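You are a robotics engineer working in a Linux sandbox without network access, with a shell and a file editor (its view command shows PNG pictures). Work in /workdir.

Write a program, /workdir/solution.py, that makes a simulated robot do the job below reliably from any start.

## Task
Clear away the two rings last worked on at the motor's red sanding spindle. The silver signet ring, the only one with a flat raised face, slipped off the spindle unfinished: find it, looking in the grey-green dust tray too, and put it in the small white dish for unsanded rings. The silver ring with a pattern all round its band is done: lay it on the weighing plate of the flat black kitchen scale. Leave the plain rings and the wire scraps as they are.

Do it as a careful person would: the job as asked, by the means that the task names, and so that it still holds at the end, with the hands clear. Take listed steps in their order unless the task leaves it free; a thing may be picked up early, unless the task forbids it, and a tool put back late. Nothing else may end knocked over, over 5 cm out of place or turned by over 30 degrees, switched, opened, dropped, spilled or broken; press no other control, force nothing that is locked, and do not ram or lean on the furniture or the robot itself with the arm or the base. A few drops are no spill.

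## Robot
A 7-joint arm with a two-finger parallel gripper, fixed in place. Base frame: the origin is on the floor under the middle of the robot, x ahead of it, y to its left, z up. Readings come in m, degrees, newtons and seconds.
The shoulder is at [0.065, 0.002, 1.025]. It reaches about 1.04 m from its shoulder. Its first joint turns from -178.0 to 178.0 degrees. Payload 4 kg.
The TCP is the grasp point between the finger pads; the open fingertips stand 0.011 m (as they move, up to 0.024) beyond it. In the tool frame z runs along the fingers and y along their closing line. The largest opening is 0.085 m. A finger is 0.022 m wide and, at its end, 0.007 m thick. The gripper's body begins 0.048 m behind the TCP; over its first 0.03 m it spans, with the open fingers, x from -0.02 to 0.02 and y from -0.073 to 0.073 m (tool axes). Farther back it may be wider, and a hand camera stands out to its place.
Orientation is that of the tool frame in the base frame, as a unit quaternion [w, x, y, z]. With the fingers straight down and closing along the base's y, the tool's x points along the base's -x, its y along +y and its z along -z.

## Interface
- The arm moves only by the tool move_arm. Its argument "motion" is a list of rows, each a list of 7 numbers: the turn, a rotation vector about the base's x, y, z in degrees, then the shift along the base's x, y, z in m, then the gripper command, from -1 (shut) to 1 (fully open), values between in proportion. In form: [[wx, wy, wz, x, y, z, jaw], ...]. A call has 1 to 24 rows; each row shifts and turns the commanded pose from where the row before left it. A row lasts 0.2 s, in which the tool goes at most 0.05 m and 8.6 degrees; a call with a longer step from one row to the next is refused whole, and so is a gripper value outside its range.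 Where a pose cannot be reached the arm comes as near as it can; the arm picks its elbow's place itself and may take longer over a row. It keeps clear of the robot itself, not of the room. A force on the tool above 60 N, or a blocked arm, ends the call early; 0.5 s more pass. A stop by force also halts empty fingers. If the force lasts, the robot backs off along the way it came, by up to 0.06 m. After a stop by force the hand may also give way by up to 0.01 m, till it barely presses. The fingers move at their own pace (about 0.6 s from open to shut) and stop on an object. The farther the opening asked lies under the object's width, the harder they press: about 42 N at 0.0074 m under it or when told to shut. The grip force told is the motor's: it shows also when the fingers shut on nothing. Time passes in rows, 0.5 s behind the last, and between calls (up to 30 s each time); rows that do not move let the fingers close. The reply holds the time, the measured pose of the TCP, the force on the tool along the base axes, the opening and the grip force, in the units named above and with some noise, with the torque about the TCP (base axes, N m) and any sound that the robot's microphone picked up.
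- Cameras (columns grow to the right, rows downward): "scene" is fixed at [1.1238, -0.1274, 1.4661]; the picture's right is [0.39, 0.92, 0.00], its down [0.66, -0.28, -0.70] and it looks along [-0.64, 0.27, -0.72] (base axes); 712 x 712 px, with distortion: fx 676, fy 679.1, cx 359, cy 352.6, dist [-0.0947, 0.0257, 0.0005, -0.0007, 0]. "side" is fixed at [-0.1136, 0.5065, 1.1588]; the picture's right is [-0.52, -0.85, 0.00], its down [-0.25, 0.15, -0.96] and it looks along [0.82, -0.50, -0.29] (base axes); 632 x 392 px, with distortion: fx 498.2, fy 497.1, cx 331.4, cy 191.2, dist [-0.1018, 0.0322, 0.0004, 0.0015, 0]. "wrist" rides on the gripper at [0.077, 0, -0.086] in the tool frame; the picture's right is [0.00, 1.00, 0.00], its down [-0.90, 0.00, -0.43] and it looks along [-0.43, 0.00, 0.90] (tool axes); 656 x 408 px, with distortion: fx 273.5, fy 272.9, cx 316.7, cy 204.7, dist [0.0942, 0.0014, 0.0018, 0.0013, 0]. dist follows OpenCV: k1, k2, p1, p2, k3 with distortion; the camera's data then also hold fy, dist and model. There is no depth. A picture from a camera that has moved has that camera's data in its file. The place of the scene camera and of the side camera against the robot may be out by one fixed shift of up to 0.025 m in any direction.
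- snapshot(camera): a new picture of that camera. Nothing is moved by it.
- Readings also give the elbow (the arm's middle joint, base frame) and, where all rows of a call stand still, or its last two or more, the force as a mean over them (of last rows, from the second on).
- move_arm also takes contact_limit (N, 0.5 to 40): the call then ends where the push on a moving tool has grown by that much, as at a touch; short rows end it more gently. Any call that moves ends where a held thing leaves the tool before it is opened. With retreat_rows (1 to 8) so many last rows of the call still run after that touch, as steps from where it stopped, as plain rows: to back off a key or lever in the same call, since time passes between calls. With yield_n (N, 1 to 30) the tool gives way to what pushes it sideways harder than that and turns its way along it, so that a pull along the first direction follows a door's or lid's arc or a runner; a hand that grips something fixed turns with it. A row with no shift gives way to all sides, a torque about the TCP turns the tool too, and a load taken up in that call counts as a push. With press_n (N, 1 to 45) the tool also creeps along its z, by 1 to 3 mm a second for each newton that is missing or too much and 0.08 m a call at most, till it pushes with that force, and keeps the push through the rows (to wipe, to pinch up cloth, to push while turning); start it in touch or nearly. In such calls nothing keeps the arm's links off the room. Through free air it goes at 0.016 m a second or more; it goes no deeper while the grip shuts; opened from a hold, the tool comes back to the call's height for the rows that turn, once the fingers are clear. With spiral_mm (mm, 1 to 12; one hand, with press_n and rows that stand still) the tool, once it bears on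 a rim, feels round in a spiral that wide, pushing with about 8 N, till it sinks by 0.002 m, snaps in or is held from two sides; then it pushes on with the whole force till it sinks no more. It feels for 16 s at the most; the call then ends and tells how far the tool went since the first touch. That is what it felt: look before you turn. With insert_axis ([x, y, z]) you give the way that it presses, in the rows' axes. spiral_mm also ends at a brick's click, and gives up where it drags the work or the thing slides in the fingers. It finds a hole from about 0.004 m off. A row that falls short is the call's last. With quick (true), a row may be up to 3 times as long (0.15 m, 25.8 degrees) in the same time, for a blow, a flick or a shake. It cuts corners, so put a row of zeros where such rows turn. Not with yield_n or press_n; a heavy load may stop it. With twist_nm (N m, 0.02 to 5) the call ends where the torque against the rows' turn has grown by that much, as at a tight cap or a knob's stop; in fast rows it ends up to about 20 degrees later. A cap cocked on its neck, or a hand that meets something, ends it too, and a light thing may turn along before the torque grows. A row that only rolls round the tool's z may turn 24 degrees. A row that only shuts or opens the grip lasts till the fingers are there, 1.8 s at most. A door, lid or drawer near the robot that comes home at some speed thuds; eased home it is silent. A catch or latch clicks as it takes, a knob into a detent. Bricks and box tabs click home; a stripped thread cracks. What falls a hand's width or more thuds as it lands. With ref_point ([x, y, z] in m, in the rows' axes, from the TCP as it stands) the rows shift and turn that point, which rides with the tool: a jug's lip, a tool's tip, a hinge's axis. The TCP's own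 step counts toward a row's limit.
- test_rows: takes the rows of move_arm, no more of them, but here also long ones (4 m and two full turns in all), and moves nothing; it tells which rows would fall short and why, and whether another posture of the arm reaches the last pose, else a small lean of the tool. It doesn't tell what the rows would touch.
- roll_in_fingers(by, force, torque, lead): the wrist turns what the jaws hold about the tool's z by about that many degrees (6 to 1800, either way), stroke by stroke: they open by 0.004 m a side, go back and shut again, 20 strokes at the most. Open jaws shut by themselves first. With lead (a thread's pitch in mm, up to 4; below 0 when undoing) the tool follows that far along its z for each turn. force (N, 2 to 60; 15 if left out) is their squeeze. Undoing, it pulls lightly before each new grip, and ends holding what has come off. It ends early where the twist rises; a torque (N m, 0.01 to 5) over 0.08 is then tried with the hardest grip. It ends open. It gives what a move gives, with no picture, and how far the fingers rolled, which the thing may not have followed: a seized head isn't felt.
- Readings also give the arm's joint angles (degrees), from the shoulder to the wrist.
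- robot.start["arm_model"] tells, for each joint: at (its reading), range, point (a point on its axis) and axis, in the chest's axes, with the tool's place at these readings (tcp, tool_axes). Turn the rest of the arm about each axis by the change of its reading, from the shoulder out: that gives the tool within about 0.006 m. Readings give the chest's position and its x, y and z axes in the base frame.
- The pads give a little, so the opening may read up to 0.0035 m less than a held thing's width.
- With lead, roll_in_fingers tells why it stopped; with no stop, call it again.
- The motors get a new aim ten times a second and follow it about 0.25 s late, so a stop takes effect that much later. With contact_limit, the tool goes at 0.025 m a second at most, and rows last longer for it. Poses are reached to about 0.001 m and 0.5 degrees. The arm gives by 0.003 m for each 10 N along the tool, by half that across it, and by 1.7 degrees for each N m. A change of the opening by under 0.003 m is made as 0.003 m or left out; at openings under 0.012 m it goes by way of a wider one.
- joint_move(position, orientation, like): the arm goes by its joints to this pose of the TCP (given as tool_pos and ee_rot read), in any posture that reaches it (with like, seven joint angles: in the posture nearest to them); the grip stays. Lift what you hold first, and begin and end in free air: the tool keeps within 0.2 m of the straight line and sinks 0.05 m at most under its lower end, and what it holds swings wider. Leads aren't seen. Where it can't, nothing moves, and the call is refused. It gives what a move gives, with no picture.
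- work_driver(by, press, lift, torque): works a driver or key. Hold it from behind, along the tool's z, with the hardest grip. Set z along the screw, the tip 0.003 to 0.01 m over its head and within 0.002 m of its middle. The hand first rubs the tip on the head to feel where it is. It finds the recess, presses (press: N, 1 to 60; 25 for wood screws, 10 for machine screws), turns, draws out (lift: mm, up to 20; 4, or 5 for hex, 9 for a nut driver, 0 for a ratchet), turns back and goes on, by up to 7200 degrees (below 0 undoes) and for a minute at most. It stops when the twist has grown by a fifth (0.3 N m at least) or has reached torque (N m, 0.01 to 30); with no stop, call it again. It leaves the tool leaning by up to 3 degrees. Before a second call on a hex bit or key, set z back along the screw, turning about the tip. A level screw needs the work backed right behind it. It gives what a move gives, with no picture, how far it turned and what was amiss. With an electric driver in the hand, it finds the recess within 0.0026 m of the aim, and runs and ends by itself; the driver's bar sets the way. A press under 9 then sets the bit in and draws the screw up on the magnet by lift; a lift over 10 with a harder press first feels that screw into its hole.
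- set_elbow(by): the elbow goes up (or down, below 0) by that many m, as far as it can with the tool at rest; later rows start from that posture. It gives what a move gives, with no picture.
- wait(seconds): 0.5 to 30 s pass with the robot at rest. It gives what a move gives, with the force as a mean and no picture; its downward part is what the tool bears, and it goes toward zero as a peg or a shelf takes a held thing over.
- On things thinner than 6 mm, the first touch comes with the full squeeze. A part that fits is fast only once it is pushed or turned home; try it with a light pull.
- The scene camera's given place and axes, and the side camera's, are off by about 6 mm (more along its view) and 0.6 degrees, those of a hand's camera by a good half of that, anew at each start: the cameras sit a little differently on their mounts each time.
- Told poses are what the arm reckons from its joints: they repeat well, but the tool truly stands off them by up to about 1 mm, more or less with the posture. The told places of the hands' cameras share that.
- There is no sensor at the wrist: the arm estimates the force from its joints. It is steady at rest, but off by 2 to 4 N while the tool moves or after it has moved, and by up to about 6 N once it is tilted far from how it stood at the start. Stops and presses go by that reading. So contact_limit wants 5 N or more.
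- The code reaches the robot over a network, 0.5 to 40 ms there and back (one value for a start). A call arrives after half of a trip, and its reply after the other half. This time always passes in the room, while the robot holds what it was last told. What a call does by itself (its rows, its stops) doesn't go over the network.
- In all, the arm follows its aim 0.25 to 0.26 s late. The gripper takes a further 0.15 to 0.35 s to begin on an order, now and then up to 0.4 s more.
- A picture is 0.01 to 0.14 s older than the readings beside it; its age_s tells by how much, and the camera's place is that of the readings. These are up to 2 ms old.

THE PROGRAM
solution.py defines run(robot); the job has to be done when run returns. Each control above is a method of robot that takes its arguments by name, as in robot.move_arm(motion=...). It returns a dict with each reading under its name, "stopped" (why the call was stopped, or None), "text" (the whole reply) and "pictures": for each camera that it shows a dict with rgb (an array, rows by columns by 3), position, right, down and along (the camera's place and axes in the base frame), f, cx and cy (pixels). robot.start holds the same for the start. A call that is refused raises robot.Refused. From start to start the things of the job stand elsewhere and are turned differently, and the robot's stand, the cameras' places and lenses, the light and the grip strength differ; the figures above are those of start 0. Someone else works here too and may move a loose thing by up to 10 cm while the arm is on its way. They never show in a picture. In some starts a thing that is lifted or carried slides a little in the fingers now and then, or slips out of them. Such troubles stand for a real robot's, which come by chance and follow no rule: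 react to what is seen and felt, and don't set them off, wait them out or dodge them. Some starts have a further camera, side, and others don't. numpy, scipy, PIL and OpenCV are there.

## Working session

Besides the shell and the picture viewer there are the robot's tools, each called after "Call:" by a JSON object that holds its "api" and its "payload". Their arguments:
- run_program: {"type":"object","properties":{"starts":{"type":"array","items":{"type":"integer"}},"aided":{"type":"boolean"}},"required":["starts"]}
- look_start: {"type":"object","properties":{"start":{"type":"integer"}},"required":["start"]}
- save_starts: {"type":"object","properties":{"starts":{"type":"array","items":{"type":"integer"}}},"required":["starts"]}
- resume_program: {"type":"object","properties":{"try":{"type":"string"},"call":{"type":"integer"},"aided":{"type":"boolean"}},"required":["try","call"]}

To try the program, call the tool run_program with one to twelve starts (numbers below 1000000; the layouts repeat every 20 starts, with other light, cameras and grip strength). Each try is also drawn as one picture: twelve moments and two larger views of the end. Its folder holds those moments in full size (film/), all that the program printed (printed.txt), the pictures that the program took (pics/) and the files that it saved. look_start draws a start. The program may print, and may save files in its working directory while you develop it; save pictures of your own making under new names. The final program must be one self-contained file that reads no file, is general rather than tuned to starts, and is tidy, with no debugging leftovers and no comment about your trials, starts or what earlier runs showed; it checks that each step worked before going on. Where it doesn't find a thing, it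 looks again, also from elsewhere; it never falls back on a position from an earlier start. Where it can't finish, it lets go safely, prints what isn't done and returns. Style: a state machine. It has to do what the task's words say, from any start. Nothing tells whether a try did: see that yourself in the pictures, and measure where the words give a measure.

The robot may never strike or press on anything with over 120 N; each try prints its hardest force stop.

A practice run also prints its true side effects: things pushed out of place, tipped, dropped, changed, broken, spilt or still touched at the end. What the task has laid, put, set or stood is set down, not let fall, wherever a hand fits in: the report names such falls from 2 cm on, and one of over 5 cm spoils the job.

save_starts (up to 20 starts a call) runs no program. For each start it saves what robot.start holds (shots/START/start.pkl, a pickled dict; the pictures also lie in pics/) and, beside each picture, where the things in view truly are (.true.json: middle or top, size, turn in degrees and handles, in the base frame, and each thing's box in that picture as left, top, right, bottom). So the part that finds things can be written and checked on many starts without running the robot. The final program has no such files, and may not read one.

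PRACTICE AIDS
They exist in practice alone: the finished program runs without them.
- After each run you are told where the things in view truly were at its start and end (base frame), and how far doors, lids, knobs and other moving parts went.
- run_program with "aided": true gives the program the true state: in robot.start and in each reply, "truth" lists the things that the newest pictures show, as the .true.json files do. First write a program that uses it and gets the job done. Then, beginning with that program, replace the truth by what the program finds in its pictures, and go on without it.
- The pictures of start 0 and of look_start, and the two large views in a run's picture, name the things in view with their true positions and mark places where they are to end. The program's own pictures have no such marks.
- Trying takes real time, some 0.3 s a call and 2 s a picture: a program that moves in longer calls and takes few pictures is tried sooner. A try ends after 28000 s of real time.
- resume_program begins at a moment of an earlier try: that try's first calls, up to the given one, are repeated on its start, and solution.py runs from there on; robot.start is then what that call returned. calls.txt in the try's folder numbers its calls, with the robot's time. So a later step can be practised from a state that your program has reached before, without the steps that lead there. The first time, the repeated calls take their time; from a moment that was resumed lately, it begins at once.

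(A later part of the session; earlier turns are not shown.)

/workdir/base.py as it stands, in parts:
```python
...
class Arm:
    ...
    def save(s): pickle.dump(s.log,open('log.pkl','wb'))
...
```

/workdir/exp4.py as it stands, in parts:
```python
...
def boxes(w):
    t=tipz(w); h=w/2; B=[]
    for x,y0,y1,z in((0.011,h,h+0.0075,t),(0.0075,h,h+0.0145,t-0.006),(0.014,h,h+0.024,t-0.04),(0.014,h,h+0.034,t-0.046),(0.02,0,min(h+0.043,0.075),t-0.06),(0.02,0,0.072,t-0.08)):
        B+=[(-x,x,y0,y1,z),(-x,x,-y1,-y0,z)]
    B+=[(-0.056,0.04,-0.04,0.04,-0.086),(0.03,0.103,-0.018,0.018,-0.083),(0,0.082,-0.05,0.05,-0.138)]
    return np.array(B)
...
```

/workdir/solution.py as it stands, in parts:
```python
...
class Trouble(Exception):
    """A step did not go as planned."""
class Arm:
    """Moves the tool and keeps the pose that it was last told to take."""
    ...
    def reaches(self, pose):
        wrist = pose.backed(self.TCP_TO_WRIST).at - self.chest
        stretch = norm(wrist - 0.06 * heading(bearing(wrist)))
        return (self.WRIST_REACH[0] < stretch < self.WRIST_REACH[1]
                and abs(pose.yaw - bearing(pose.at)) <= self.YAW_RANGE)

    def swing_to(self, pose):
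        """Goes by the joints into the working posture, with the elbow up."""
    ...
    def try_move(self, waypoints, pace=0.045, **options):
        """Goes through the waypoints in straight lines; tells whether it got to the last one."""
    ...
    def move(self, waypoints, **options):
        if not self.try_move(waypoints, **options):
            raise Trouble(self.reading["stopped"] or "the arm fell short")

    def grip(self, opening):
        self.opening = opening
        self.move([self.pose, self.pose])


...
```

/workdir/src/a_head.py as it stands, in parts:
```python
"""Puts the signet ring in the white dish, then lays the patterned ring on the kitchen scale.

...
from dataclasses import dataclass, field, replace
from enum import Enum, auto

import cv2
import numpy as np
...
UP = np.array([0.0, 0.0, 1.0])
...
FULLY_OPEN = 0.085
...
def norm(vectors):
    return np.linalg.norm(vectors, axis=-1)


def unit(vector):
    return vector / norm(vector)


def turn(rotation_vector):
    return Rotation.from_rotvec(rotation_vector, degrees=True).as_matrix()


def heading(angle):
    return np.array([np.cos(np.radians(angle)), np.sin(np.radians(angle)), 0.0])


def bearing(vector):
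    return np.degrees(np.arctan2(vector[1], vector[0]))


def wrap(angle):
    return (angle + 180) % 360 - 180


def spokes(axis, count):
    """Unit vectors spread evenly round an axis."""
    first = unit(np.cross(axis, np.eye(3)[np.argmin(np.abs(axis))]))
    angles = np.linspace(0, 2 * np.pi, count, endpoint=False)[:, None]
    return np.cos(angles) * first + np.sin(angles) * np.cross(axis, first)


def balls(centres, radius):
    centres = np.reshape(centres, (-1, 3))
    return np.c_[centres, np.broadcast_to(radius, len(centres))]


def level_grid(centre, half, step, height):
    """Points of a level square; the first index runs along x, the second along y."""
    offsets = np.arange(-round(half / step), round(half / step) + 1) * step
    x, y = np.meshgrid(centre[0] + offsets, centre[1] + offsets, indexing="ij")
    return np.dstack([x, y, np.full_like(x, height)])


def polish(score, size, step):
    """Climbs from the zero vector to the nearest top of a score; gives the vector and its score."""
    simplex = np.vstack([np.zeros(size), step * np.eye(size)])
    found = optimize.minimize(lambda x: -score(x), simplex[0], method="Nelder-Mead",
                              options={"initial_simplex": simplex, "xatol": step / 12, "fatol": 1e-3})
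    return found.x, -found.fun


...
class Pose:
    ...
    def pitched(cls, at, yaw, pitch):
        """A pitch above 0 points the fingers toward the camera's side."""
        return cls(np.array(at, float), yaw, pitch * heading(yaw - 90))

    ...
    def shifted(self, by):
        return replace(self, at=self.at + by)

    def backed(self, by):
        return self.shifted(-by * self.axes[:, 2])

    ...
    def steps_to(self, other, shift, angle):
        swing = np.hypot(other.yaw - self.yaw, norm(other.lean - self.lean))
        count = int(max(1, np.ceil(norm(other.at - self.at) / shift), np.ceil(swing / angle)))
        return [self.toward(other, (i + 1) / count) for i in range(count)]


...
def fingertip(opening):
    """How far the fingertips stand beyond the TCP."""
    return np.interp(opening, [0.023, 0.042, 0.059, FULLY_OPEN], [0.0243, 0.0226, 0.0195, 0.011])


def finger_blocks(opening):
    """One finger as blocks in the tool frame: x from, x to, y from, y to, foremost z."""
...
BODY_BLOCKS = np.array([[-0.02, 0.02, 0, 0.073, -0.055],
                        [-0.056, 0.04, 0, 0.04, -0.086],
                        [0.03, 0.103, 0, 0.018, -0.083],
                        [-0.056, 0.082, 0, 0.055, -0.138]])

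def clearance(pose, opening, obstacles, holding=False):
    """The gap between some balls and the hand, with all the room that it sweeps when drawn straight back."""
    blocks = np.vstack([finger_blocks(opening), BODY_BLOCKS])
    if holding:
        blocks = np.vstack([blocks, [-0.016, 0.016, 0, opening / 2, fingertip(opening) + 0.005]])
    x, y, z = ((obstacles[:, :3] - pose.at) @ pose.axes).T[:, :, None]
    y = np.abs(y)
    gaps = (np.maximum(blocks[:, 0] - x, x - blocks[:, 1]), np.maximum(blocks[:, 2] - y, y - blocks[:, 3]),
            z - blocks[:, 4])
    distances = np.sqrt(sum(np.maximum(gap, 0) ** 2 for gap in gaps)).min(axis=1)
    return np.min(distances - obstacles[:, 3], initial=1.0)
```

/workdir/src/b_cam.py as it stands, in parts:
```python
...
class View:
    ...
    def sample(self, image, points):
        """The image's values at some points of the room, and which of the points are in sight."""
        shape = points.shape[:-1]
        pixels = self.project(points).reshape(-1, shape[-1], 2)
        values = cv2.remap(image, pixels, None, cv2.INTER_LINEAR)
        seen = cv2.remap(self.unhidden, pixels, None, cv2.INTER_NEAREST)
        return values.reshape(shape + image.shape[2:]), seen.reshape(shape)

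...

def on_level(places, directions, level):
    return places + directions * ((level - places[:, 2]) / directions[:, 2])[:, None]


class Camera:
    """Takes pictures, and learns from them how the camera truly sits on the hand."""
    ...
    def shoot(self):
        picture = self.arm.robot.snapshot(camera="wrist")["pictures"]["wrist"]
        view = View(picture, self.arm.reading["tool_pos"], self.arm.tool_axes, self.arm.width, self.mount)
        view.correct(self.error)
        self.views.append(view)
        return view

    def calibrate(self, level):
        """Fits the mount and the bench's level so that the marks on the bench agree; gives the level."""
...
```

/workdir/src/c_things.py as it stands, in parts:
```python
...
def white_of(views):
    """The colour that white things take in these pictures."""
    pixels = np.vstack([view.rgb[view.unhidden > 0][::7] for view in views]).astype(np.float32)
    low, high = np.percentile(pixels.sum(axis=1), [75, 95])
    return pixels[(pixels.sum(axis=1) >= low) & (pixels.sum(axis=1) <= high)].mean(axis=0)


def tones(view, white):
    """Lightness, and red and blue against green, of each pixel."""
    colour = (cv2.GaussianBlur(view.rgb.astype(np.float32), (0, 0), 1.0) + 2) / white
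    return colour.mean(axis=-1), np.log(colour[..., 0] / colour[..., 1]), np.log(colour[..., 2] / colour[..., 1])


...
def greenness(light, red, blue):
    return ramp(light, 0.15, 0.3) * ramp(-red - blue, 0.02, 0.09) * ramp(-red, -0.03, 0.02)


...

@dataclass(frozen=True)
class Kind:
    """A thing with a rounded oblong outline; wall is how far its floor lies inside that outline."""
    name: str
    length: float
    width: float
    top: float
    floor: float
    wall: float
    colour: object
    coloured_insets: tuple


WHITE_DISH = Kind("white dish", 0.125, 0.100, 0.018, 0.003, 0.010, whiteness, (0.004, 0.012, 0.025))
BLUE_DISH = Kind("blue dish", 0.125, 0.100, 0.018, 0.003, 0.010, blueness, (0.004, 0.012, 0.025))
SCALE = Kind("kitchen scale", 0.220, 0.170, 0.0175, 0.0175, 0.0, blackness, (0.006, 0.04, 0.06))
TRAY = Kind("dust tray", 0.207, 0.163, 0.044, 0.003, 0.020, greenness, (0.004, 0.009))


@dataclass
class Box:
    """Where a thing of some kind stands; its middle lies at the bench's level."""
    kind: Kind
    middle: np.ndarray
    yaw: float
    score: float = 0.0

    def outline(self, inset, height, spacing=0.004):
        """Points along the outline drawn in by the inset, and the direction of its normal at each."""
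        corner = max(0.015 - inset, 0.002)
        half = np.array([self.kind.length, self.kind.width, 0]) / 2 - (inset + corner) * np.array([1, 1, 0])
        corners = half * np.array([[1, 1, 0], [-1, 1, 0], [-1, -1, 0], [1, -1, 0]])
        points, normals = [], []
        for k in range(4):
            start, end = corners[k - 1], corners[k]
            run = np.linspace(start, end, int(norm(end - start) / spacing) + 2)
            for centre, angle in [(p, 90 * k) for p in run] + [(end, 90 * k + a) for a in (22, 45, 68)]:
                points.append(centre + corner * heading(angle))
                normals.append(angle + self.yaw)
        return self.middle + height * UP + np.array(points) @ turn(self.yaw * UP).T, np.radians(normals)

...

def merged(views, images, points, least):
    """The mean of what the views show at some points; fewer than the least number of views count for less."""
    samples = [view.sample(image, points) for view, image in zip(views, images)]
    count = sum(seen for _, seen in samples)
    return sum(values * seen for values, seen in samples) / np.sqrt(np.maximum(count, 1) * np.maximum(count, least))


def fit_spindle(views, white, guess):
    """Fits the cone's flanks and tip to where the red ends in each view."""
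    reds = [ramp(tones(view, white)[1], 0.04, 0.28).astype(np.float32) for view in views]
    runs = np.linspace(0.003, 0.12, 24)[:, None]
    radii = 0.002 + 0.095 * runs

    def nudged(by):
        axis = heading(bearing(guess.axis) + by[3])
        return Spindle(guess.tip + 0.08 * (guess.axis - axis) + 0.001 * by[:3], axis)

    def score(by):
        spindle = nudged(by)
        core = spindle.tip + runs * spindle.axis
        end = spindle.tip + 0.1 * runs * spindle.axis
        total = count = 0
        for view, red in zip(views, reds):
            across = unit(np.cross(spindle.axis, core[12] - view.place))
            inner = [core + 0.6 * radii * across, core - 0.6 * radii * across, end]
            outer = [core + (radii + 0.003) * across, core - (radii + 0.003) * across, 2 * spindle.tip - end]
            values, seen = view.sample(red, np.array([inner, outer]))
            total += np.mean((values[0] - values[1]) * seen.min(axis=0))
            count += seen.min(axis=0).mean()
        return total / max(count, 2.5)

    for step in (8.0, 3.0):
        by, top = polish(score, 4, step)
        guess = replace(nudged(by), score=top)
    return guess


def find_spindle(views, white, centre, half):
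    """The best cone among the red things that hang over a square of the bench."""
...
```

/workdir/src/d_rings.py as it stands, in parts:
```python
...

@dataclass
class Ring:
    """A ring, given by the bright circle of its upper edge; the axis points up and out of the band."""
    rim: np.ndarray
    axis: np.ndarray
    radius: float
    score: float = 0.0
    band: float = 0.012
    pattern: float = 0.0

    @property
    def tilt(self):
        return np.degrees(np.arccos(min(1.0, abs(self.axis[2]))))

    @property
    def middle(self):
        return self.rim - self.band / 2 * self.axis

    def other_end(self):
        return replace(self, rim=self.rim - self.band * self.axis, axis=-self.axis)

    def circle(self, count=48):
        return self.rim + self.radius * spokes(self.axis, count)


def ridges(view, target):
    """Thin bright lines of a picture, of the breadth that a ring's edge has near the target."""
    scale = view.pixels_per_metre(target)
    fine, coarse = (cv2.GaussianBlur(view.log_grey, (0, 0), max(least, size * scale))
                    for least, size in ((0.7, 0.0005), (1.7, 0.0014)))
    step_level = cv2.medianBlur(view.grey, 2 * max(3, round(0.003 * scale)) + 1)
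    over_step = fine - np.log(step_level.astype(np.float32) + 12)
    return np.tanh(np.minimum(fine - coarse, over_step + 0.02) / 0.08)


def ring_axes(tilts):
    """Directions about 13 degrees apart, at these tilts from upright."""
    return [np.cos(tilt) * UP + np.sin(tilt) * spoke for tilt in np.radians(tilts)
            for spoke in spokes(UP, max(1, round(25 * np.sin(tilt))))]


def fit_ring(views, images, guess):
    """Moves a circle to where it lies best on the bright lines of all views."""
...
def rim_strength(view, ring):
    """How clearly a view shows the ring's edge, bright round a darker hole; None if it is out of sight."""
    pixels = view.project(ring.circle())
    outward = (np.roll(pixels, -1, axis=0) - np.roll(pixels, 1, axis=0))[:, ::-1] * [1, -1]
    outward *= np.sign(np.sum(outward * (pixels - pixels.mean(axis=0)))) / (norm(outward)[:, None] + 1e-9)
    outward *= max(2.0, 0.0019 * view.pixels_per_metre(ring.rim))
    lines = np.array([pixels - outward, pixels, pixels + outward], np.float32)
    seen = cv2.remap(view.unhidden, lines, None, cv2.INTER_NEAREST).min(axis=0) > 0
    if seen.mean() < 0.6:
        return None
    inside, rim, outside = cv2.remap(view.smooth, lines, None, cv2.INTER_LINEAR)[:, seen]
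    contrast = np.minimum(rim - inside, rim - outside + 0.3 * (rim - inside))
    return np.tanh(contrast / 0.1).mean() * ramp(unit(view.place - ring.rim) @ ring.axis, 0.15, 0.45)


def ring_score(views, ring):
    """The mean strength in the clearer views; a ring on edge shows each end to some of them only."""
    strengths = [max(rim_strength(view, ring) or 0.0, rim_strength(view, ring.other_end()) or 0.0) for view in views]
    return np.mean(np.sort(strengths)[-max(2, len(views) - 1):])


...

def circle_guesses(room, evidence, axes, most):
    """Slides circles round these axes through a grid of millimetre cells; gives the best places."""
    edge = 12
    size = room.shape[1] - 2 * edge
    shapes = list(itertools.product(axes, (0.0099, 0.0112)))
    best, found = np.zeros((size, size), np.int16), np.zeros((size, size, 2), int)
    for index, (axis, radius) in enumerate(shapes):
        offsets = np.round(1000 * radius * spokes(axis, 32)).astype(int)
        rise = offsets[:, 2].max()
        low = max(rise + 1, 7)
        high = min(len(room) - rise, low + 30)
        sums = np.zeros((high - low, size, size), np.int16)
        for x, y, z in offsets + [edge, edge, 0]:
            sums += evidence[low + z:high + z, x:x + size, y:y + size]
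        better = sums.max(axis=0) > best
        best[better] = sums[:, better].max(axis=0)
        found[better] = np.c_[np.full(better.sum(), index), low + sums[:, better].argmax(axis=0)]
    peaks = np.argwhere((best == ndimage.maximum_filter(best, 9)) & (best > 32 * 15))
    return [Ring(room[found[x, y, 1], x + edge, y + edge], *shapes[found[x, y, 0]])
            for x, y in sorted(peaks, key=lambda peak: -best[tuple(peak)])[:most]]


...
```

```bash
cd /workdir/src && python3 - <<'E'
s=open('c_things.py').read()
a=s.index('@dataclass(frozen=True)'); b=s.index('@dataclass\nclass Spindle')
s=s[:a]+'''@dataclass(frozen=True)
class Kind:
    """A thing with a rounded oblong outline, and a floor that lies the wall's breadth inside of it."""
    name: str
    length: float
    width: float
    top: float
    floor: float
    wall: float
    colour: Callable
    coloured_insets: tuple
    bed: tuple = (0.0, 0.0, 0.0)  # where a ring's middle may lie: shift along, half length, half width


WHITE_DISH = Kind("white dish", 0.125, 0.100, 0.018, 0.003, 0.008, whiteness, (0.004, 0.012, 0.025), (0, 0.05, 0.038))
BLUE_DISH = Kind("blue dish", 0.125, 0.100, 0.018, 0.003, 0.008, blueness, (0.004, 0.012, 0.025))
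SCALE = Kind("kitchen scale", 0.22, 0.17, 0.0172, 0.0172, 0.0, blackness, (0.006, 0.04, 0.06), (0.018, 0.055, 0.052))
TRAY = Kind("dust tray", 0.207, 0.163, 0.044, 0.003, 0.018, greenness, (0.004, 0.009))
KINDS = (WHITE_DISH, BLUE_DISH, SCALE, TRAY)


@dataclass
class Box:
    """Where a thing of some kind stands; its middle lies at the bench's level."""
    kind: Kind
    middle: np.ndarray
    yaw: float
    score: float = 0.0

    def to_base(self, points):
        return self.middle + np.asarray(points) @ turn(self.yaw * UP).T

    def to_own(self, point):
        return (point - self.middle) @ turn(self.yaw * UP)

    @property
    def bed_middle(self):
        return self.to_base([self.kind.bed[0], 0, self.kind.floor])

    def covers(self, point):
        return np.all(np.abs(self.to_own(point)[:2]) < (self.kind.length / 2, self.kind.width / 2))

    def beds(self, point):
        return np.all(np.abs(self.to_own(point)[:2] - (self.kind.bed[0], 0)) < self.kind.bed[1:])

    def outline(self, inset, height=0.0):
        """Points along the outline drawn in by the inset, and the direction of its normal at each."""
        rounding = max(0.015 - inset, 0.002)
        half = np.array([self.kind.length, self.kind.width, 0]) / 2 - (inset + rounding)
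        corners = half * np.array([[1, 1, 0], [-1, 1, 0], [-1, -1, 0], [1, -1, 0]])
        centres, angles = [], []
        for k in range(4):
            side = np.linspace(corners[k - 1], corners[k], int(norm(corners[k] - corners[k - 1]) / 0.004) + 2)
            centres += [*side, *[corners[k]] * 3]
            angles += [90 * k + angle for angle in [0] * len(side) + [22, 45, 68]]
        angles = np.radians(angles)
        normals = np.c_[np.cos(angles), np.sin(angles), np.zeros(len(angles))]
        return self.to_base(centres + rounding * normals + height * UP), angles + np.radians(self.yaw)

    def stencils(self):
        """For the two edge maps and the colour map: the points that count, and their weights."""
        rim, normals = self.outline(0.001)
        inside = np.vstack([self.outline(inset)[0] for inset in self.kind.coloured_insets])
        return [(rim, np.cos(2 * normals)), (rim, np.sin(2 * normals)), (inside, np.ones(len(inside)))]

    def obstacles(self):
        depth = self.kind.top - self.kind.floor
        walls = [self.outline(0.002 + share * self.kind.wall, self.kind.top - 0.002 - share * depth)[0]
                 for share in np.linspace(0, 1, 1 + round(depth / 0.007))]
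        return balls(walls, 0.003)


MAP_STEP = 0.002


def level_maps(views, white, kind, grid):
    """Two maps of edge direction (as a doubled angle), one of the kind's colour, and one of what was seen."""
    sums = np.zeros((4, *grid.shape[:2]), np.float32)
    for view in views:
        blur = max(0.5, 0.0008 * view.focal[0] / (view.place[2] - grid[0, 0, 2]))
        image, seen = view.sample(cv2.GaussianBlur(view.log_grey, (0, 0), blur), grid)
        slope = (cv2.Sobel(image, -1, 0, 1) + 1j * cv2.Sobel(image, -1, 1, 0)) / 8
        edge = slope ** 2 / (np.abs(slope) ** 2 + 0.03 ** 2)
        colour = view.sample(kind.colour(*tones(view, white)).astype(np.float32), grid)[0]
        sums += cv2.erode(seen, np.ones((3, 3))) * np.array([edge.real, edge.imag, colour, np.ones_like(colour)])
    return sums / np.maximum(sums[3], 1)


def fit_box(views, white, guess, least_seen=0.7):
    """Moves a box to where its outline and colour fit best; the score is for the part that is in sight."""
    grid = level_grid(guess.middle, 0.7 * guess.kind.length, MAP_STEP, guess.middle[2] + guess.kind.top)
    maps = level_maps(views, white, guess.kind, grid)

    def nudged(by):
        return replace(guess, middle=guess.middle + 0.001 * np.array([by[0], by[1], 0]), yaw=guess.yaw + by[2])

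    def score(by):
        means = []
        for image, (points, weights) in zip(maps, nudged(by).stencils()):
            values, seen = (ndimage.map_coordinates(layer, (points - grid[0, 0])[:, :2].T / MAP_STEP, order=1)
                            for layer in (image, maps[3]))
            means.append(np.mean(weights * values) / max(seen.mean(), least_seen))
        return (means[0] + means[1]) * means[2]

    by, top = polish(score, 3, 1.5)
    return replace(nudged(by), score=top)


def find_box(views, white, kind, centre, half):
    """The best fit of a kind within a square of the bench; its yaw points away from the scale's display."""
    grid = level_grid(centre, half + kind.length / 2, MAP_STEP, centre[2] + kind.top)
    maps = level_maps(views, white, kind, grid)
    size = int(0.7 * kind.length / MAP_STEP)
    best = Box(kind, centre, 0.0)
    for yaw in range(0, 180, 4):
        responses = []
        for image, (points, weights) in zip(maps, Box(kind, np.zeros(3), yaw).stencils()):
            kernel = np.zeros((2 * size + 1, 2 * size + 1), np.float32)
            np.add.at(kernel, tuple(np.round(points[:, :2].T / MAP_STEP).astype(int) + size), weights / len(weights))
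            responses.append(cv2.filter2D(image, -1, kernel, borderType=cv2.BORDER_CONSTANT))
        scores = (responses[0] + responses[1]) * responses[2]
        if scores.max() > best.score:
            best = Box(kind, grid.reshape(-1, 3)[scores.argmax()] - kind.top * UP, yaw, scores.max())
    box = fit_box(views, white, best)
    if kind is SCALE:
        greens = [greenness(*tones(view, white)).astype(np.float32) for view in views]
        near, far = (merged(views, greens, box.to_base(level_grid((end, 0), 0.014, MAP_STEP, kind.top)), 1).mean()
                     for end in (-0.088, 0.088))
        box.yaw += 180 * (far > near)
    return box


'''+s[b:]
a=s.index('def merged'); b=s.index('def fit_spindle')
m=s[a:b]; s=s[:a]+s[b:]
open('c_things.py','w').write(s)
s=open('b_cam.py').read()
s=s.replace('def on_level(',m+'def on_level(')
open('b_cam.py','w').write(s)
s=open('a_head.py').read()
s=s.replace("from enum import Enum, auto\n","from enum import Enum, auto\nfrom typing import Callable\n")
a=s.index('def clearance')
s=s[:a]+'''def hand_blocks(opening, holding):
    held = [[-0.016, 0.016, 0, opening / 2, fingertip(opening) + 0.005]] * holding
    return np.array([*finger_blocks(opening), *BODY_BLOCKS, *held])


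def clearance(pose, opening, obstacles, holding=False):
    """The gap between some balls and the hand, with all the room that it sweeps when drawn straight back."""
    x0, x1, y0, y1, front = hand_blocks(opening, holding).T
    x, y, z = ((obstacles[:, :3] - pose.at) @ pose.axes).T[:, :, None]
    gaps = np.maximum(x0 - x, x - x1), np.maximum(y0 - np.abs(y), np.abs(y) - y1), z - front
    distances = np.sqrt(sum(np.maximum(gap, 0) ** 2 for gap in gaps)).min(axis=1)
    return np.min(distances - obstacles[:, 3], initial=1.0)


def underside(pose, opening, holding=False):
    """The height of the hand's lowest corner."""
    x0, x1, _, y1, front = hand_blocks(opening, holding).T
    x_up, y_up, z_up = pose.axes[2]
    return pose.at[2] + np.min(np.minimum(x0 * x_up, x1 * x_up) - y1 * abs(y_up) + front * z_up)


def sight_gap(start, end, obstacles):
    """The gap between some balls and a line of sight."""
    line, offsets = end - start, obstacles[:, :3] - start
    nearest = np.clip(offsets @ line / (line @ line), 0, 1)[:, None] * line
    return np.min(norm(offsets - nearest) - obstacles[:, 3], initial=1.0)


'''
s=s.replace('''    @property
    def axes(self):
        return turn(self.lean)''','''    @cached_property
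    def axes(self):
        return turn(self.lean)''').replace("from typing","from functools import cached_property\nfrom typing")
s=s.replace('''@dataclass
class Pose:''','''@dataclass(frozen=True, eq=False)
class Pose:''')
s=s.replace('''def spokes(axis, count):''','''def tilt_of(axis):
    return np.degrees(np.arccos(min(1.0, abs(axis[2]))))


def apart(first, second):
    """The distance between two points as seen from above."""
    return norm((first - second)[..., :2])


def spokes(axis, count):''')
open('a_head.py','w').write(s)

s=open('d_rings.py').read()
a=s.index('@dataclass'); b=s.index('def ridges')
s=s[:a]+'''@dataclass(eq=False)
class Ring:
    """A ring, given by the bright circle of one edge; the axis points out of the band at that end."""
    rim: np.ndarray
    axis: np.ndarray
    radius: float
    band: float = 0.012
    lies_flat: bool = False
    pattern: float = 0.0
    score: float = 0.0

    @property
    def bore(self):
        """The direction of the band's wall; a signet's edge slopes against it."""
        return UP if self.lies_flat else self.axis

    @property
    def middle(self):
        return self.rim - self.band / 2 * self.bore

    def other_end(self):
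        return replace(self, rim=self.rim - self.band * self.axis, axis=-self.axis)

    def circle(self, count=48):
        return self.rim + self.radius * spokes(self.axis, count)

    def obstacles(self):
        return balls([self.circle(24) - depth * self.bore for depth in (0.001, self.band / 2, self.band)], 0.0015)


'''+s[b:]
a=s.index('def circle_guesses')
s=s[:a]+'''def circle_guesses(room, evidence, tilts, layers, most):
    """Slides circles of these tilts through some layers of a millimetre grid; gives the best places."""
    edge = 12
    size = room.shape[1] - 2 * edge
    shapes = list(itertools.product(ring_axes(tilts), (0.0099, 0.0112)))
    best, found = np.zeros((size, size), np.int16), np.zeros((size, size, 2), int)
    for index, (axis, radius) in enumerate(shapes):
        offsets = np.round(1000 * radius * spokes(axis, 32)).astype(int)
        low, high = max(layers[0], offsets[:, 2].max() + 1), layers[1]
        sums = np.zeros((high - low, size, size), np.int16)
        for x, y, z in offsets + [edge, edge, 0]:
            sums += evidence[low + z:high + z, x:x + size, y:y + size]
        better = sums.max(axis=0) > best
        best[better] = sums[:, better].max(axis=0)
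        found[better] = np.c_[np.full(better.sum(), index), low + sums[:, better].argmax(axis=0)]
    peaks = np.argwhere((best == ndimage.maximum_filter(best, 9)) & (best > 32 * 15))
    return [Ring(room[found[x, y, 1], x + edge, y + edge], *shapes[found[x, y, 0]])
            for x, y in sorted(peaks, key=lambda peak: -best[tuple(peak)])[:most]]


def find_rings(views, centre, half, expected=()):
    """The rings that lie, lean or stand in a square of the bench; expected ones need less proof."""
    images = [ridges(view, centre) for view in views]
    room = np.array([level_grid(centre, half + 0.012, 0.001, centre[2] + 0.001 * k) for k in range(-1, 48)])
    evidence = np.round(100 * merged(views, images, room, len(views))).astype(np.int16)
    guesses = (circle_guesses(room, evidence, (0, 13), (7, 20), 14)
               + circle_guesses(room, evidence, (0, 13), (20, 36), 5)
               + circle_guesses(room, evidence, (26, 39, 52, 65, 78, 90), (7, 34), 12))
    fits = [(fit_ring(views, images, guess), 0.35 if guess in expected else 0.45) for guess in [*guesses, *expected]]
    rings = []
    for ring, needed in sorted(fits, key=lambda fit: -fit[0].score):
        if ring.score > needed and not any(norm(ring.middle - other.middle) < 0.009 for other in rings):
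            rings.append(ring)
    return rings


def shift_of(view, ring):
    """How far a ring lies from its noted place in one view; None if it is not there."""
    if ring.axis @ (view.place - ring.rim) < 0:
        ring = ring.other_end()
    image = ridges(view, ring.rim)
    by, _ = polish(lambda x: merged([view], [image], ring.circle() + 0.001 * np.r_[x, 0], 1).mean(), 2, 0.8)
    shift = 0.001 * np.r_[by, 0]
    return shift if rim_strength(view, replace(ring, rim=ring.rim + shift)) > 0.45 else None


def signet_doubt(ring, close):
    """How unlike the signet a ring is: that is large and smooth, and widens toward its face, so its edge slopes."""
    doubts = [(0.0115 - ring.radius) / 0.00012, close * (ring.pattern - 0.03) / 0.012]
    if ring.lies_flat:
        doubts += [abs(ring.band - 0.0117) / 0.0009, (10 - tilt_of(ring.axis)) / 1.3]
    return norm(np.maximum(doubts, 0))


def patterned_doubt(ring, close):
    """How unlike the patterned ring a ring is: that is large, evenly wide, and light and dark all round."""
    doubts = [(0.0114 - ring.radius) / 0.00012, close * (0.075 - ring.pattern) / (0.025 if ring.lies_flat else 0.012)]
    if ring.lies_flat:
        doubts += [abs(ring.band - 0.0134) / 0.0008, (tilt_of(ring.axis) - 4) / 2]
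    return norm(np.maximum(doubts, 0))


'''
s=s.replace('''darker hole; None if it is out of sight."""''','''darker hole."""''').replace('''    if seen.mean() < 0.6:
        return None''','''    if seen.mean() < 0.6:
        return 0.0''').replace("max(rim_strength(view, ring) or 0.0, rim_strength(view, ring.other_end()) or 0.0)","max(rim_strength(view, ring), rim_strength(view, ring.other_end()))")
open('d_rings.py','w').write(s)
E
cat > f_plan.py <<'E'
# ---------------------------------------------------------------- the bench, and ways over it

@dataclass(frozen=True)
class Look:
    """A way to look at a square of the bench from several sides."""
    half: float
    height: float
    slant: float
    pitch: float
    sides: tuple


WIDE = Look(0.12, 0.25, 18, 0, (-120, -40, 40, 120))
ASLANT = Look(0.11, 0.21, 34, -5, (-135, -80, -25, 30, 85, 135))
CLOSE = Look(0.07, 0.15, 38, -10, (-100, -35, 30, 95))


class Bench:
    """What is known of the bench and the things on it."""

    def __init__(self, level):
        self.level = level
        self.white = self.spindle = None
        self.boxes = {}
        self.rings = []

    def under(self, point):
        return np.array([point[0], point[1], self.level])

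    def floor(self, point):
        return self.level + max([box.kind.floor for box in self.boxes.values() if box.covers(point)], default=0)

    def obstacles(self, but=None):
        things = [self.spindle, *self.boxes.values(), *self.rings]
        return np.vstack([np.zeros((0, 4))] + [thing.obstacles() for thing in things if thing and thing is not but])

    def note_boxes(self, views, kinds, centre, half):
        """Looks for these kinds of thing in a square; gives those that it found."""
        found = [box for box in (find_box(views, self.white, kind, self.under(centre), half) for kind in kinds)
                 if box.score > 0.33]
        self.boxes.update({box.kind: box for box in found})
        return [box.kind for box in found]

    def note_rings(self, views, centre, half):
        """Renews what is known of the rings in a square; gives them."""
        within = [ring for ring in self.rings if np.abs(ring.rim - centre)[:2].max() < half]
        found = find_rings(views, self.under(centre), half, within)
        for ring in found:
            band = ring.rim[2] - self.floor(ring.rim)
            ring.lies_flat = tilt_of(ring.axis) < 21 and 0.005 < band < 0.0165
            ring.band = band if ring.lies_flat else Ring.band
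        self.rings = found + [ring for ring in self.rings if ring not in within
                              and all(norm(ring.middle - new.middle) > 0.009 for new in found)]
        return found


class Planner:
    """Chooses poses and paths that keep the hand off what is on the bench."""
    MARGIN = 0.012
    HEADROOM = 0.033

    def __init__(self, arm, camera, bench):
        self.arm, self.camera, self.bench = arm, camera, bench
        self.failed = []

    def is_free(self, pose, opening, obstacles, holding):
        return (underside(pose, opening, holding) > self.bench.level + self.HEADROOM
                and clearance(pose, opening, obstacles, holding) > self.MARGIN)

    def way_out(self, pose, opening, holding):
        """The nearest pose in free air straight behind this one."""
        obstacles = self.bench.obstacles()
        line = [pose.backed(back) for back in np.arange(0.0, 0.25, 0.005)]
        return next((out for out in line if self.is_free(out, opening, obstacles, holding)), line[-1])

    def path(self, goal, openings, holding):
        """Waypoints to the goal: the lowest arch over all that stands under the straight line."""
        obstacles = self.bench.obstacles()
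        line = [self.arm.pose] + self.arm.pose.steps_to(goal, 0.012, 6)
        for index, pose in enumerate(line):
            while not all(self.is_free(pose, opening, obstacles, holding) for opening in openings):
                pose = line[index] = pose.shifted(0.004 * UP)
        heights, corners = np.array([pose.at[2] for pose in line]), [0]
        while corners[-1] < len(line) - 1:
            ahead = heights[corners[-1]:]
            slopes = (ahead[1:] - ahead[0]) / np.arange(1, len(ahead))
            corners.append(corners[-1] + 1 + np.flatnonzero(slopes > slopes.max() - 1e-6)[-1])
        return [line[index] for index in corners]

    def viewpoints(self, target, look, opening):
        """For each side of a look, the nearest pose that is in reach, in free air and has the target in sight."""
        obstacles = self.bench.obstacles()
        tall = obstacles[obstacles[:, 2] > target[2] + 0.022]
        changes = sorted(itertools.product((0, -15, 15, -30, 30), (0, 0.02, 0.04, 0.07, 0.1), (0, 10, 20, 30)),
                         key=lambda change: abs(change[0]) / 15 + change[1] / 0.02 + change[2] / 10)
        poses = []
        for side in look.sides:
            usable = []
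            for swerve, rise, lean in changes:
                yaw, outward = bearing(target) + side + swerve, lean * heading(bearing(target) - 90)
                eye = turn(outward) @ (UP + np.tan(np.radians(look.slant)) * heading(yaw)) * (look.height + rise)
                pose = Pose(target + eye, yaw, look.pitch * heading(yaw - 90) + outward)
                pose = pose.shifted(-pose.axes @ self.camera.mount)
                if self.arm.reaches(pose) and self.is_free(pose, opening, obstacles, False):
                    usable.append(pose)
                    if look is not CLOSE or sight_gap(target, target + eye, tall) > 0.008:
                        usable = [pose]
                        break
            poses += usable[:1]
        return sorted(poses, key=lambda pose: pose.yaw, reverse=bool(self.arm.pose.yaw > bearing(self.arm.pose.at)))

    def stances(self, point):
        """Yaws and pitches of the hand at a point, with the fingers closing along a level line."""
        for swerve, pitch in itertools.product(range(-135, 136, 5), range(-40, 41, 10)):
            yield Pose.pitched(point, bearing(point) + swerve, pitch)

    def penalty(self, pose):
        """The cost of a leaning or wound-up wrist, and of a pose like one that has failed."""
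        repeats = sum(norm(pose.at - old.at) < 0.025 and abs(wrap(2 * (pose.yaw - old.yaw))) < 60 for old in self.failed)
        return 0.05 * norm(pose.lean) + 0.005 * abs(pose.yaw - bearing(pose.at)) + 6 * repeats

    def best_of(self, options, obstacles, holding):
        """Of some (cost, pose, opening), the one that is cheapest once each millimetre of missing room is added."""
        best, least = None, np.inf
        for cost, pose, opening in sorted(options, key=lambda option: option[0]):
            if cost >= least:
                break
            if self.arm.reaches(pose) and self.arm.reaches(pose.backed(0.06)):
                gap = 1000 * clearance(pose, opening, obstacles, holding)
                cost += max(0, 8 - gap) + 3 * max(0, 2.5 - gap)
                if gap > -1 and cost < least:
                    best, least = (pose, opening), cost
        if best is None:
            raise Trouble("there is no room for the hand")
        return best

    def grasp(self, ring):
        """A pose and an opening to take a ring by its outside, across its diameter."""
        obstacles = self.bench.obstacles(but=ring)
        floor = self.bench.floor(ring.middle)
        wall = ring.middle + np.linspace(-0.5, 0.5, 21)[:, None] * ring.band * ring.bore
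        options = []
        for stance in self.stances(ring.middle):
            across, closing, along = stance.axes.T
            if abs(closing @ ring.bore) > 0.12:
                continue
            askew = np.degrees(np.arccos(min(1.0, abs(along @ ring.bore))))
            for slide in (0, -0.005, 0.005):
                pose = stance.shifted(slide * across - (fingertip(0) - 0.007) * along)
                pose = pose.backed(max(0, floor + 0.003 - underside(pose, 0)) / -along[2])
                x, _, z = ((wall - pose.at) @ stance.axes).T
                pinched = np.mean((np.abs(x) < 0.0095) & (z < fingertip(0)))
                cost = self.penalty(pose) + 300 * abs(slide) + 8 * max(0, 0.7 - pinched) + 0.3 * max(0, askew - 25)
                if pinched > 0.35:
                    options += [(cost, pose, 0.036), (cost + 1.2, pose, 0.032)]
        return self.best_of(options, obstacles[apart(obstacles[:, :3], ring.middle) < 0.35], False)

    def landing(self, held, box):
        """The pose at which a held ring (given in the tool frame) comes down flat on a free spot of a box."""
        obstacles = self.bench.obstacles()
        obstacles = obstacles[apart(obstacles[:, :3], box.middle) < 0.35]
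        spots = level_grid(box.bed_middle, 0.036, 0.006, box.bed_middle[2]).reshape(-1, 3)
        room = np.minimum(apart(spots[:, None], obstacles[:, :3]).min(axis=1), 0.032)
        options = []
        for index in np.argsort(0.15 * apart(spots, box.bed_middle) - room)[:4]:
            for stance in self.stances(spots[index]):
                tilt = tilt_of(stance.axes @ held.bore)
                foot = held.band / 2 * np.cos(np.radians(tilt)) + held.radius * np.sin(np.radians(tilt))
                pose = stance.shifted(foot * UP - stance.axes @ held.middle)
                pose = pose.shifted(max(0, spots[index, 2] - underside(pose, 0)) * UP)
                cost = (self.penalty(pose) + 0.2 * tilt + 0.005 * abs(pose.yaw - self.arm.pose.yaw)
                        + 30 * apart(spots[index], box.bed_middle))
                options.append((cost, pose, 0.034))
        return self.best_of(options, obstacles, True)[0]


E
cat > g_job.py <<'E'
# ---------------------------------------------------------------- the job

class State(Enum):
    READY = auto()
    SURVEY = auto()
    NEXT_RING = auto()
    CHECK_GOAL = auto()
    SEARCH = auto()
    EXAMINE = auto()
    GRASP = auto()
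    CARRY = auto()
    FIND_GOAL = auto()
    SET_DOWN = auto()
    RECOVER = auto()
    GIVE_UP = auto()
    LEAVE = auto()
    END = auto()


@dataclass
class Errand:
    """One ring that has to go to one place."""
    name: str
    doubt: Callable
    goal: Kind
    done: bool = False
    handled: bool = False
    given_up: bool = False
    troubles: int = 0
    laid_at: np.ndarray = None
    squares: list = None
    other_rings: list = field(default_factory=list)


# Rounds of pictures over the work area: x, y, height above the chest, yaw, pitch.
SURVEYS = (((0.56, -0.12, 0.08, -10, 10), (0.56, 0.08, 0.03, -80, 15), (0.64, 0.10, 0.07, 0, 25),
            (0.48, 0.22, 0.05, -20, 5), (0.52, 0.22, 0.03, 80, 20), (0.56, 0.36, 0.06, 0, 20),
            (0.44, 0.44, 0.07, 10, 15)),
           ((0.30, 0.55, 0.10, 60, 20), (0.58, 0.40, 0.08, 35, 35), (0.70, 0.05, 0.08, 5, 35),
            (0.58, -0.35, 0.08, -30, 30), (0.35, -0.45, 0.10, -50, 20), (0.42, -0.10, 0.10, -70, 5),
            (0.42, 0.15, 0.10, 70, 5)))
MOST_TROUBLES = 10
MOST_STEPS = 300
SURE, WORTH_A_LOOK = 3.0, 4.5


class Job:
    """The state machine; each state is a method that gives the next state."""

    def __init__(self, robot):
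        self.robot = robot
        self.arm = Arm(robot)
        self.camera = Camera(self.arm)
        self.bench = Bench(self.arm.chest[2] - 0.3)
        self.planner = Planner(self.arm, self.camera, self.bench)
        signet = Errand("signet ring", signet_doubt, WHITE_DISH)
        patterned = Errand("patterned ring", patterned_doubt, SCALE)
        self.errands = (signet, patterned)
        self.agenda = [signet, patterned, signet]  # the first goal is checked once more at the end
        self.errand = None
        self.target = self.held = self.taken_from = self.landing = None
        self.check_at_hover = True

    def run(self):
        state = State.READY
        for step in range(MOST_STEPS):
            try:
                state = getattr(self, state.name.lower())()
            except (Trouble, self.robot.Refused) as trouble:
                print(f"{state.name.lower()}: {trouble}")
                state = self.after_trouble(state)
            if state is State.END:
                break
            if step == MOST_STEPS - 10:
                self.agenda, state = [], State.GIVE_UP
        for errand in self.errands:
            print(f"{'done' if errand.done else 'NOT done'}: the {errand.name} to the {errand.goal.name}")

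    def after_trouble(self, state):
        if state is State.LEAVE:
            return State.END
        if state is State.GIVE_UP:
            return State.NEXT_RING
        if self.errand is None:
            return State.LEAVE
        self.errand.troubles += 1
        return State.RECOVER if self.errand.troubles < MOST_TROUBLES else State.GIVE_UP

    # ------------------------------------------------------------ shared moves

    @property
    def holding(self):
        return self.held is not None and self.arm.width > 0.006

    def travel(self, goal, opening=None):
        """Goes to a pose in free air; an empty hand takes the opening once it has room for that."""
        opening = self.arm.opening if opening is None else opening
        widths = {self.arm.width} if self.holding else {self.arm.opening, opening}
        path = self.planner.path(goal, widths, self.holding)
        if opening != self.arm.opening:
            self.arm.move(path[:1])
            self.arm.grip(opening)
        self.arm.move(path, pace=0.03 if self.holding else 0.045)

    def draw_back(self):
        self.arm.move([self.planner.way_out(self.arm.pose, self.arm.width, self.holding)], pace=0.015)

    def look(self, point, look):
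        """Looks at a square from several sides; gives the rings in it and the kinds of thing that it found."""
        opening = self.arm.opening if self.holding else FULLY_OPEN
        target = self.bench.under(point)
        target[2] = self.bench.floor(point) + 0.008
        views = []
        for pose in self.planner.viewpoints(target, look, self.arm.width if self.holding else FULLY_OPEN):
            self.travel(pose, opening)
            views.append(self.camera.shoot())
        if len(views) < 2:
            return [], []
        if len(self.camera.views) < 20:
            self.bench.level = self.camera.calibrate(self.bench.level)
            self.bench.spindle = fit_spindle(self.camera.views, self.bench.white, self.bench.spindle)
        near = [kind for kind, box in self.bench.boxes.items() if apart(box.middle, point) < 0.2]
        kinds = self.bench.note_boxes(views, near, point, 0.2)
        return self.bench.note_rings(views, point, look.half), kinds

    def plan_search(self, centre, first=()):
        """Lists the squares to search, from a centre outward and then once more at a slant."""
        centre = self.bench.under(centre)
        spots = [centre + 0.17 * np.array([i, j, 0]) for i in range(-2, 3) for j in range(-2, 3)]
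        motor = self.bench.spindle.obstacles()
        spots = sorted((spot for spot in spots if 0.3 < apart(spot, self.arm.chest) < 0.95
                        and apart(motor[motor[:, 3] > 0.03, :3], spot).min() > 0.04), key=lambda spot: apart(spot, centre))
        self.errand.squares = [*first] + [(spot, look) for group in (spots[:1], spots[1:9], spots[9:])
                                          for look in (WIDE, ASLANT) for spot in group]

    def candidates(self, rings, close, limit):
        """The rings that may be the wanted one, the likeliest first."""
        rings = [ring for ring in rings if self.errand.doubt(ring, close) < limit
                 and all(norm(ring.middle - other) > 0.004 for other in self.errand.other_rings)]
        return sorted(rings, key=lambda ring: self.errand.doubt(ring, close))

    def lower_until_touch(self, pose):
        """Feels down to a little beyond a pose; gives how far above it the touch came, or None."""
        if (self.arm.try_move([pose.backed(0.008)], contact_limit=6)
                and self.arm.try_move([pose.backed(-0.008)], pace=0.002, contact_limit=6)):
            return None
        if not self.holding:
            raise Trouble("the ring slipped out")
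        return self.arm.pose.at[2] - pose.at[2] if self.arm.reading["stopped"] else None

    def let_go(self):
        ring = Ring(self.arm.pose.at + self.arm.pose.axes @ self.held.middle + self.held.band / 2 * UP, UP,
                    self.held.radius, self.held.band, lies_flat=True)
        self.held = None
        self.arm.grip(max(self.arm.width, 0.024) + 0.01)
        self.draw_back()
        return ring

    # ------------------------------------------------------------ states

    def ready(self):
        self.arm.opening = FULLY_OPEN
        self.arm.move([self.arm.pose.shifted(max(0, self.arm.chest[2] + 0.09 - self.arm.pose.at[2]) * UP)])
        self.arm.swing_to(self.survey_poses(SURVEYS[0])[0])
        return State.SURVEY

    def survey_poses(self, entries):
        return [Pose.pitched([x, y, self.arm.chest[2] + z], yaw, pitch) for x, y, z, yaw, pitch in entries]

    def survey(self):
        """Finds the bench, the spindle, the tray, the dishes and the scale from high up."""
        bench, views, missing = self.bench, [], KINDS
        for entries, half in zip(SURVEYS, (0.45, 0.7)):
            poses = self.survey_poses(entries)
            for pose in poses:
                self.travel(pose, FULLY_OPEN)
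                views.append(self.camera.shoot())
            centre = np.mean([pose.at for pose in poses], axis=0) + 0.08 * heading(0)
            if bench.spindle is None:
                try:
                    bench.level, bench.white = self.camera.calibrate(bench.level), white_of(views)
                except Trouble as trouble:
                    print(f"survey: {trouble}")
                    continue
                spindle = find_spindle(views, bench.white, bench.under(centre), half)
                bench.spindle = spindle if spindle.score > 0.35 else None
            found = bench.note_boxes(views, missing, centre, half)
            missing = [kind for kind in missing if kind not in found]
            if bench.spindle and set(missing) <= {BLUE_DISH}:
                break
        if bench.spindle is None or TRAY not in bench.boxes:
            raise Trouble("the spindle or its tray was not found")
        return State.CHECK_GOAL if self.errand else State.NEXT_RING

    def next_ring(self):
        self.agenda = [errand for errand in self.agenda if not errand.given_up]
        if not self.agenda:
            return State.LEAVE
        self.errand = self.agenda.pop(0)
        self.planner.failed = []
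        return State.CHECK_GOAL

    def check_goal(self):
        """Looks at the goal: for a free spot before the ring is fetched, and for the ring afterwards."""
        errand = self.errand
        if errand.goal not in self.bench.boxes:
            raise Trouble(f"the {errand.goal.name} was not found")
        centre = self.bench.boxes[errand.goal].bed_middle
        rings, kinds = self.look(centre, CLOSE)
        if errand.goal not in kinds:
            del self.bench.boxes[errand.goal]
            return State.CHECK_GOAL
        box = self.bench.boxes[errand.goal]
        if apart(box.bed_middle, centre) > 0.02:
            return State.CHECK_GOAL
        if errand.handled:
            laid = [ring for ring in self.candidates(rings, True, 2 * SURE)
                    if errand.laid_at is not None and apart(ring.middle, errand.laid_at) < 0.012]
            errand.done = any(ring.lies_flat and box.beds(ring.middle)
                              for ring in laid + self.candidates(rings, True, SURE))
            if errand.done:
                return State.NEXT_RING
            self.plan_search(centre if errand.laid_at is None else errand.laid_at)
            errand.laid_at = None
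            raise Trouble(f"the {errand.name} does not lie flat at its goal")
        if errand.squares is None:
            spindle = self.bench.spindle
            self.plan_search(self.bench.boxes[TRAY].middle if errand.goal is WHITE_DISH
                             else spindle.tip - 0.05 * spindle.axis)
        return State.SEARCH

    def search(self):
        """Picks a known ring that is worth a close look, or else searches the next square."""
        suspects = self.candidates(self.bench.rings, False, WORTH_A_LOOK)
        squares = self.errand.squares
        if suspects and (self.errand.doubt(suspects[0], False) < SURE or not squares or squares[0][1] is ASLANT):
            self.target = suspects[0]
            return State.EXAMINE
        if not squares:
            print(f"search: the {self.errand.name} was not found")
            return State.GIVE_UP
        self.look(*squares.pop(0))
        return State.SEARCH

    def examine(self):
        """Looks closely at the suspect and its neighbours, to be sure which ring it is."""
        errand, centre = self.errand, self.target.middle
        rings, _ = self.look(centre, CLOSE)
        matches = self.candidates(rings, True, SURE)
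        if not matches:
            errand.other_rings += [centre] + [ring.middle for ring in rings if apart(ring.middle, centre) < 0.01]
            if all(apart(ring.middle, centre) > 0.01 for ring in rings):
                self.plan_search(centre)
            return State.SEARCH
        self.target = matches[0]
        moved = apart(self.target.middle, centre)
        self.check_at_hover |= moved > 0.003
        if moved > 0.025:
            return State.EXAMINE
        box = self.bench.boxes.get(errand.goal)
        if errand.handled and box and self.target.lies_flat and box.beds(self.target.middle):
            errand.laid_at = self.target.middle
            return State.CHECK_GOAL
        return State.GRASP

    def grasp(self):
        arm, ring = self.arm, self.target
        pose, opening = self.planner.grasp(ring)
        hover = pose.backed(0.04)
        self.planner.failed.append(pose)
        self.travel(self.planner.way_out(hover, opening, False), opening)
        arm.move([hover], contact_limit=8)
        if self.check_at_hover:
            shift = shift_of(self.camera.shoot(), ring)
            if shift is None or norm(shift) > 0.003:
                self.planner.failed.pop()
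                self.check_at_hover = False
                raise Trouble(f"the {self.errand.name} does not show where it was")
            pose, ring = pose.shifted(shift / 2), replace(ring, rim=ring.rim + shift / 2)
        self.check_at_hover = True
        if not arm.try_move([pose.backed(0.015), pose], pace=0.004, contact_limit=8):
            if norm(arm.pose.at - pose.at) > 0.003:
                raise Trouble("the fingers met something on the way down")
            arm.move([arm.pose.backed(0.002)])
        arm.grip(0.0)
        if not 0.018 < arm.width < 0.029:
            arm.grip(opening)
            raise Trouble("the fingers did not close on the ring")
        self.planner.failed.pop()
        self.bench.rings.remove(self.target)
        self.errand.other_rings = [other.middle for other in self.bench.rings]
        self.errand.handled, self.errand.laid_at, self.taken_from = True, None, arm.pose
        bore = unit(ring.bore @ arm.pose.axes * [1, 0, 1])
        middle = (ring.middle - arm.pose.at) @ arm.pose.axes * [1, 0, 1]
        self.held = Ring(middle + ring.band / 2 * bore, bore, ring.radius, ring.band)
        self.draw_back()
        return State.CARRY

    def carry(self):
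        """Takes the ring, low over the bench, to just above its goal, and makes sure that the goal is still there."""
        box = self.bench.boxes[self.errand.goal]
        self.landing = self.planner.landing(self.held, box)
        self.planner.failed.append(self.landing)
        self.travel(self.planner.way_out(self.landing.backed(0.03), 0.034, True))
        self.planner.failed.pop()
        if not self.holding:
            raise Trouble("the ring slipped out")
        seen = fit_box([self.camera.shoot()], self.bench.white, box, least_seen=0.25)
        if self.check_at_hover and (seen.score < 0.25 or apart(seen.middle, box.middle) > 0.008):
            self.check_at_hover = False
            raise Trouble(f"the {box.kind.name} does not show where it was")
        self.check_at_hover = True
        return State.SET_DOWN

    def find_goal(self):
        """With the ring in the hand, finds the goal anew, and what lies in it."""
        goal = self.errand.goal
        for look in (WIDE, ASLANT):
            _, kinds = self.look(self.bench.boxes[goal].bed_middle, look)
            if goal in kinds:
                return State.CARRY
        raise Trouble(f"the {goal.name} was not found")

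    def set_down(self):
        early = self.lower_until_touch(self.landing)
        if early is None or early > 0.007 + 0.002 * len(self.planner.failed):
            self.planner.failed.append(self.landing)
            raise Trouble(f"the floor of the {self.errand.goal.name} was not felt where it should be")
        ring = self.let_go()
        self.errand.laid_at = ring.middle
        self.bench.rings.append(ring)
        return State.CHECK_GOAL

    def recover(self):
        """Gets the hand into free air and takes the errand up where it stands."""
        if self.held is not None and not self.holding:
            place = self.arm.pose.at + self.arm.pose.axes @ self.held.middle
            self.held = None
            self.plan_search(place, first=[(place, CLOSE)])
        self.draw_back()
        if self.holding:
            return State.FIND_GOAL
        if self.errand.goal not in self.bench.boxes:
            return State.SURVEY
        return State.CHECK_GOAL if self.errand.squares is None else State.SEARCH

    def give_up(self):
        """Ends an errand that cannot be done; a ring in the hand goes back to where it was taken."""
        self.errand.given_up = True
        self.draw_back()
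        if self.holding:
            self.travel(self.planner.way_out(self.taken_from, 0.034, True))
            self.lower_until_touch(self.taken_from)
            self.bench.rings.append(self.let_go())
        self.held = None
        return State.NEXT_RING

    def leave(self):
        """Leaves the hand empty and well above the bench."""
        if self.holding:
            self.arm.try_move([self.arm.pose.shifted((self.bench.level + 0.015 - self.arm.pose.at[2]) * UP)],
                              contact_limit=6)
            self.let_go()
        self.travel(self.survey_poses(SURVEYS[0])[3], FULLY_OPEN)
        return State.END


def run(robot):
    Job(robot).run()
E
cat > z_dev.py <<'E'


import pickle, time as _t
_LOG=[]; _J=[None]; _TAG=['']
def _note(*a):
    with open('notes.txt','a') as f: print(*a,file=f)
def _r(r): return 'sc%.2f %s r%.2f b%.1f t%.0f p%.0f %s sd%.1f pd%.1f'%(r.score,np.round(r.middle,4),r.radius*1e3,r.band*1e3,tilt_of(r.axis),r.pattern*1e3,'flat' if r.lies_flat else 'STEEP',signet_doubt(r,True),patterned_doubt(r,True))
def _wrap(cls,name,after=None,before=None):
    f=getattr(cls,name) if cls else globals()[name]
    def g(*a,**k):
        if before: before(*a,**k)
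        o=f(*a,**k)
        if after: after(o,*a,**k)
        return o
    setattr(cls,name,g) if cls else globals().__setitem__(name,g)
for _s in State:
    if _s is not State.END:
        def _b(self,_n=_s.name):
            _TAG[0]='%s%d'%(_n,len(_LOG)); _note('==',_n,self.errand and self.errand.name,'t',self.arm.reading['time_s'],'cpu %.0f'%_t.process_time(),'pic',len(_LOG))
        _wrap(Job,_s.name.lower(),before=_b)
_wrap(Bench,'note_rings',lambda o,s,v,c,h:[_note('  rings at',np.round(c,3),h,len(v),'level %.4f'%s.level)]+[_note('    ',_r(r)) for r in o])
_wrap(None,'find_box',lambda o,*a:_note('  box',o.kind.name,'%.2f'%o.score,np.round(o.middle,3),round(o.yaw)))
_wrap(None,'fit_box',lambda o,*a,**k:k and _note('  hoverbox %.2f'%o.score,np.round(o.middle,3)))
_wrap(None,'shift_of',lambda o,*a:_note('  shift',o if o is None else np.round(o*1e3,1)))
_wrap(Planner,'best_of',lambda o,s,op,ob,h:_note('  plan',np.round(o[0].at,4),'yaw %.0f pitch %.0f'%(o[0].yaw,o[0].lean@heading(o[0].yaw-90)),o[1],'gap %.1f'%(1e3*clearance(o[0],o[1],ob,h))))
_wrap(Arm,'try_move',lambda o,s,w,**k:(not o or k.get('contact_limit') or s.opening==0) and _note('  move',o,k,s.reading['tool_pos'],s.reading['stopped'],'w',s.width,s.reading['contact_force'],s.reading['joint angles'] if not o else ''))
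_wrap(Job,'lower_until_touch',lambda o,*a:_note('  early',o))
class _Robot:
    def __init__(s,r): s._r=r
    def __getattr__(s,n): return getattr(s._r,n)
    def snapshot(s,**k):
        r=s._r.snapshot(**k); _LOG.append(dict(tag=_TAG[0],pic=r['pictures']['wrist'],truth=r.get('truth'),state={k:v for k,v in _J[0].arm.reading.items() if k not in('pictures','truth')})); return r
def run(robot):
    _J[0]=j=Job(_Robot(robot))
    try: j.run()
    finally:
        pickle.dump(_LOG,open('log.pkl','wb')); np.save('cal.npy',np.r_[j.camera.error,j.bench.level])
E
cat > ../build.sh <<'E'
#!/bin/bash
cd /workdir/src; cat [a-g]_*.py > ../solution.py; [ "$1" = dev ] && cat z_dev.py >> ../solution.py; [ -n "$2" ] && cat $2 >> ../solution.py; cd ..; python3 -c "import solution" && wc -l solution.py
E
chmod +x ../build.sh; ../build.sh dev
```

```text
1351 solution.py
```

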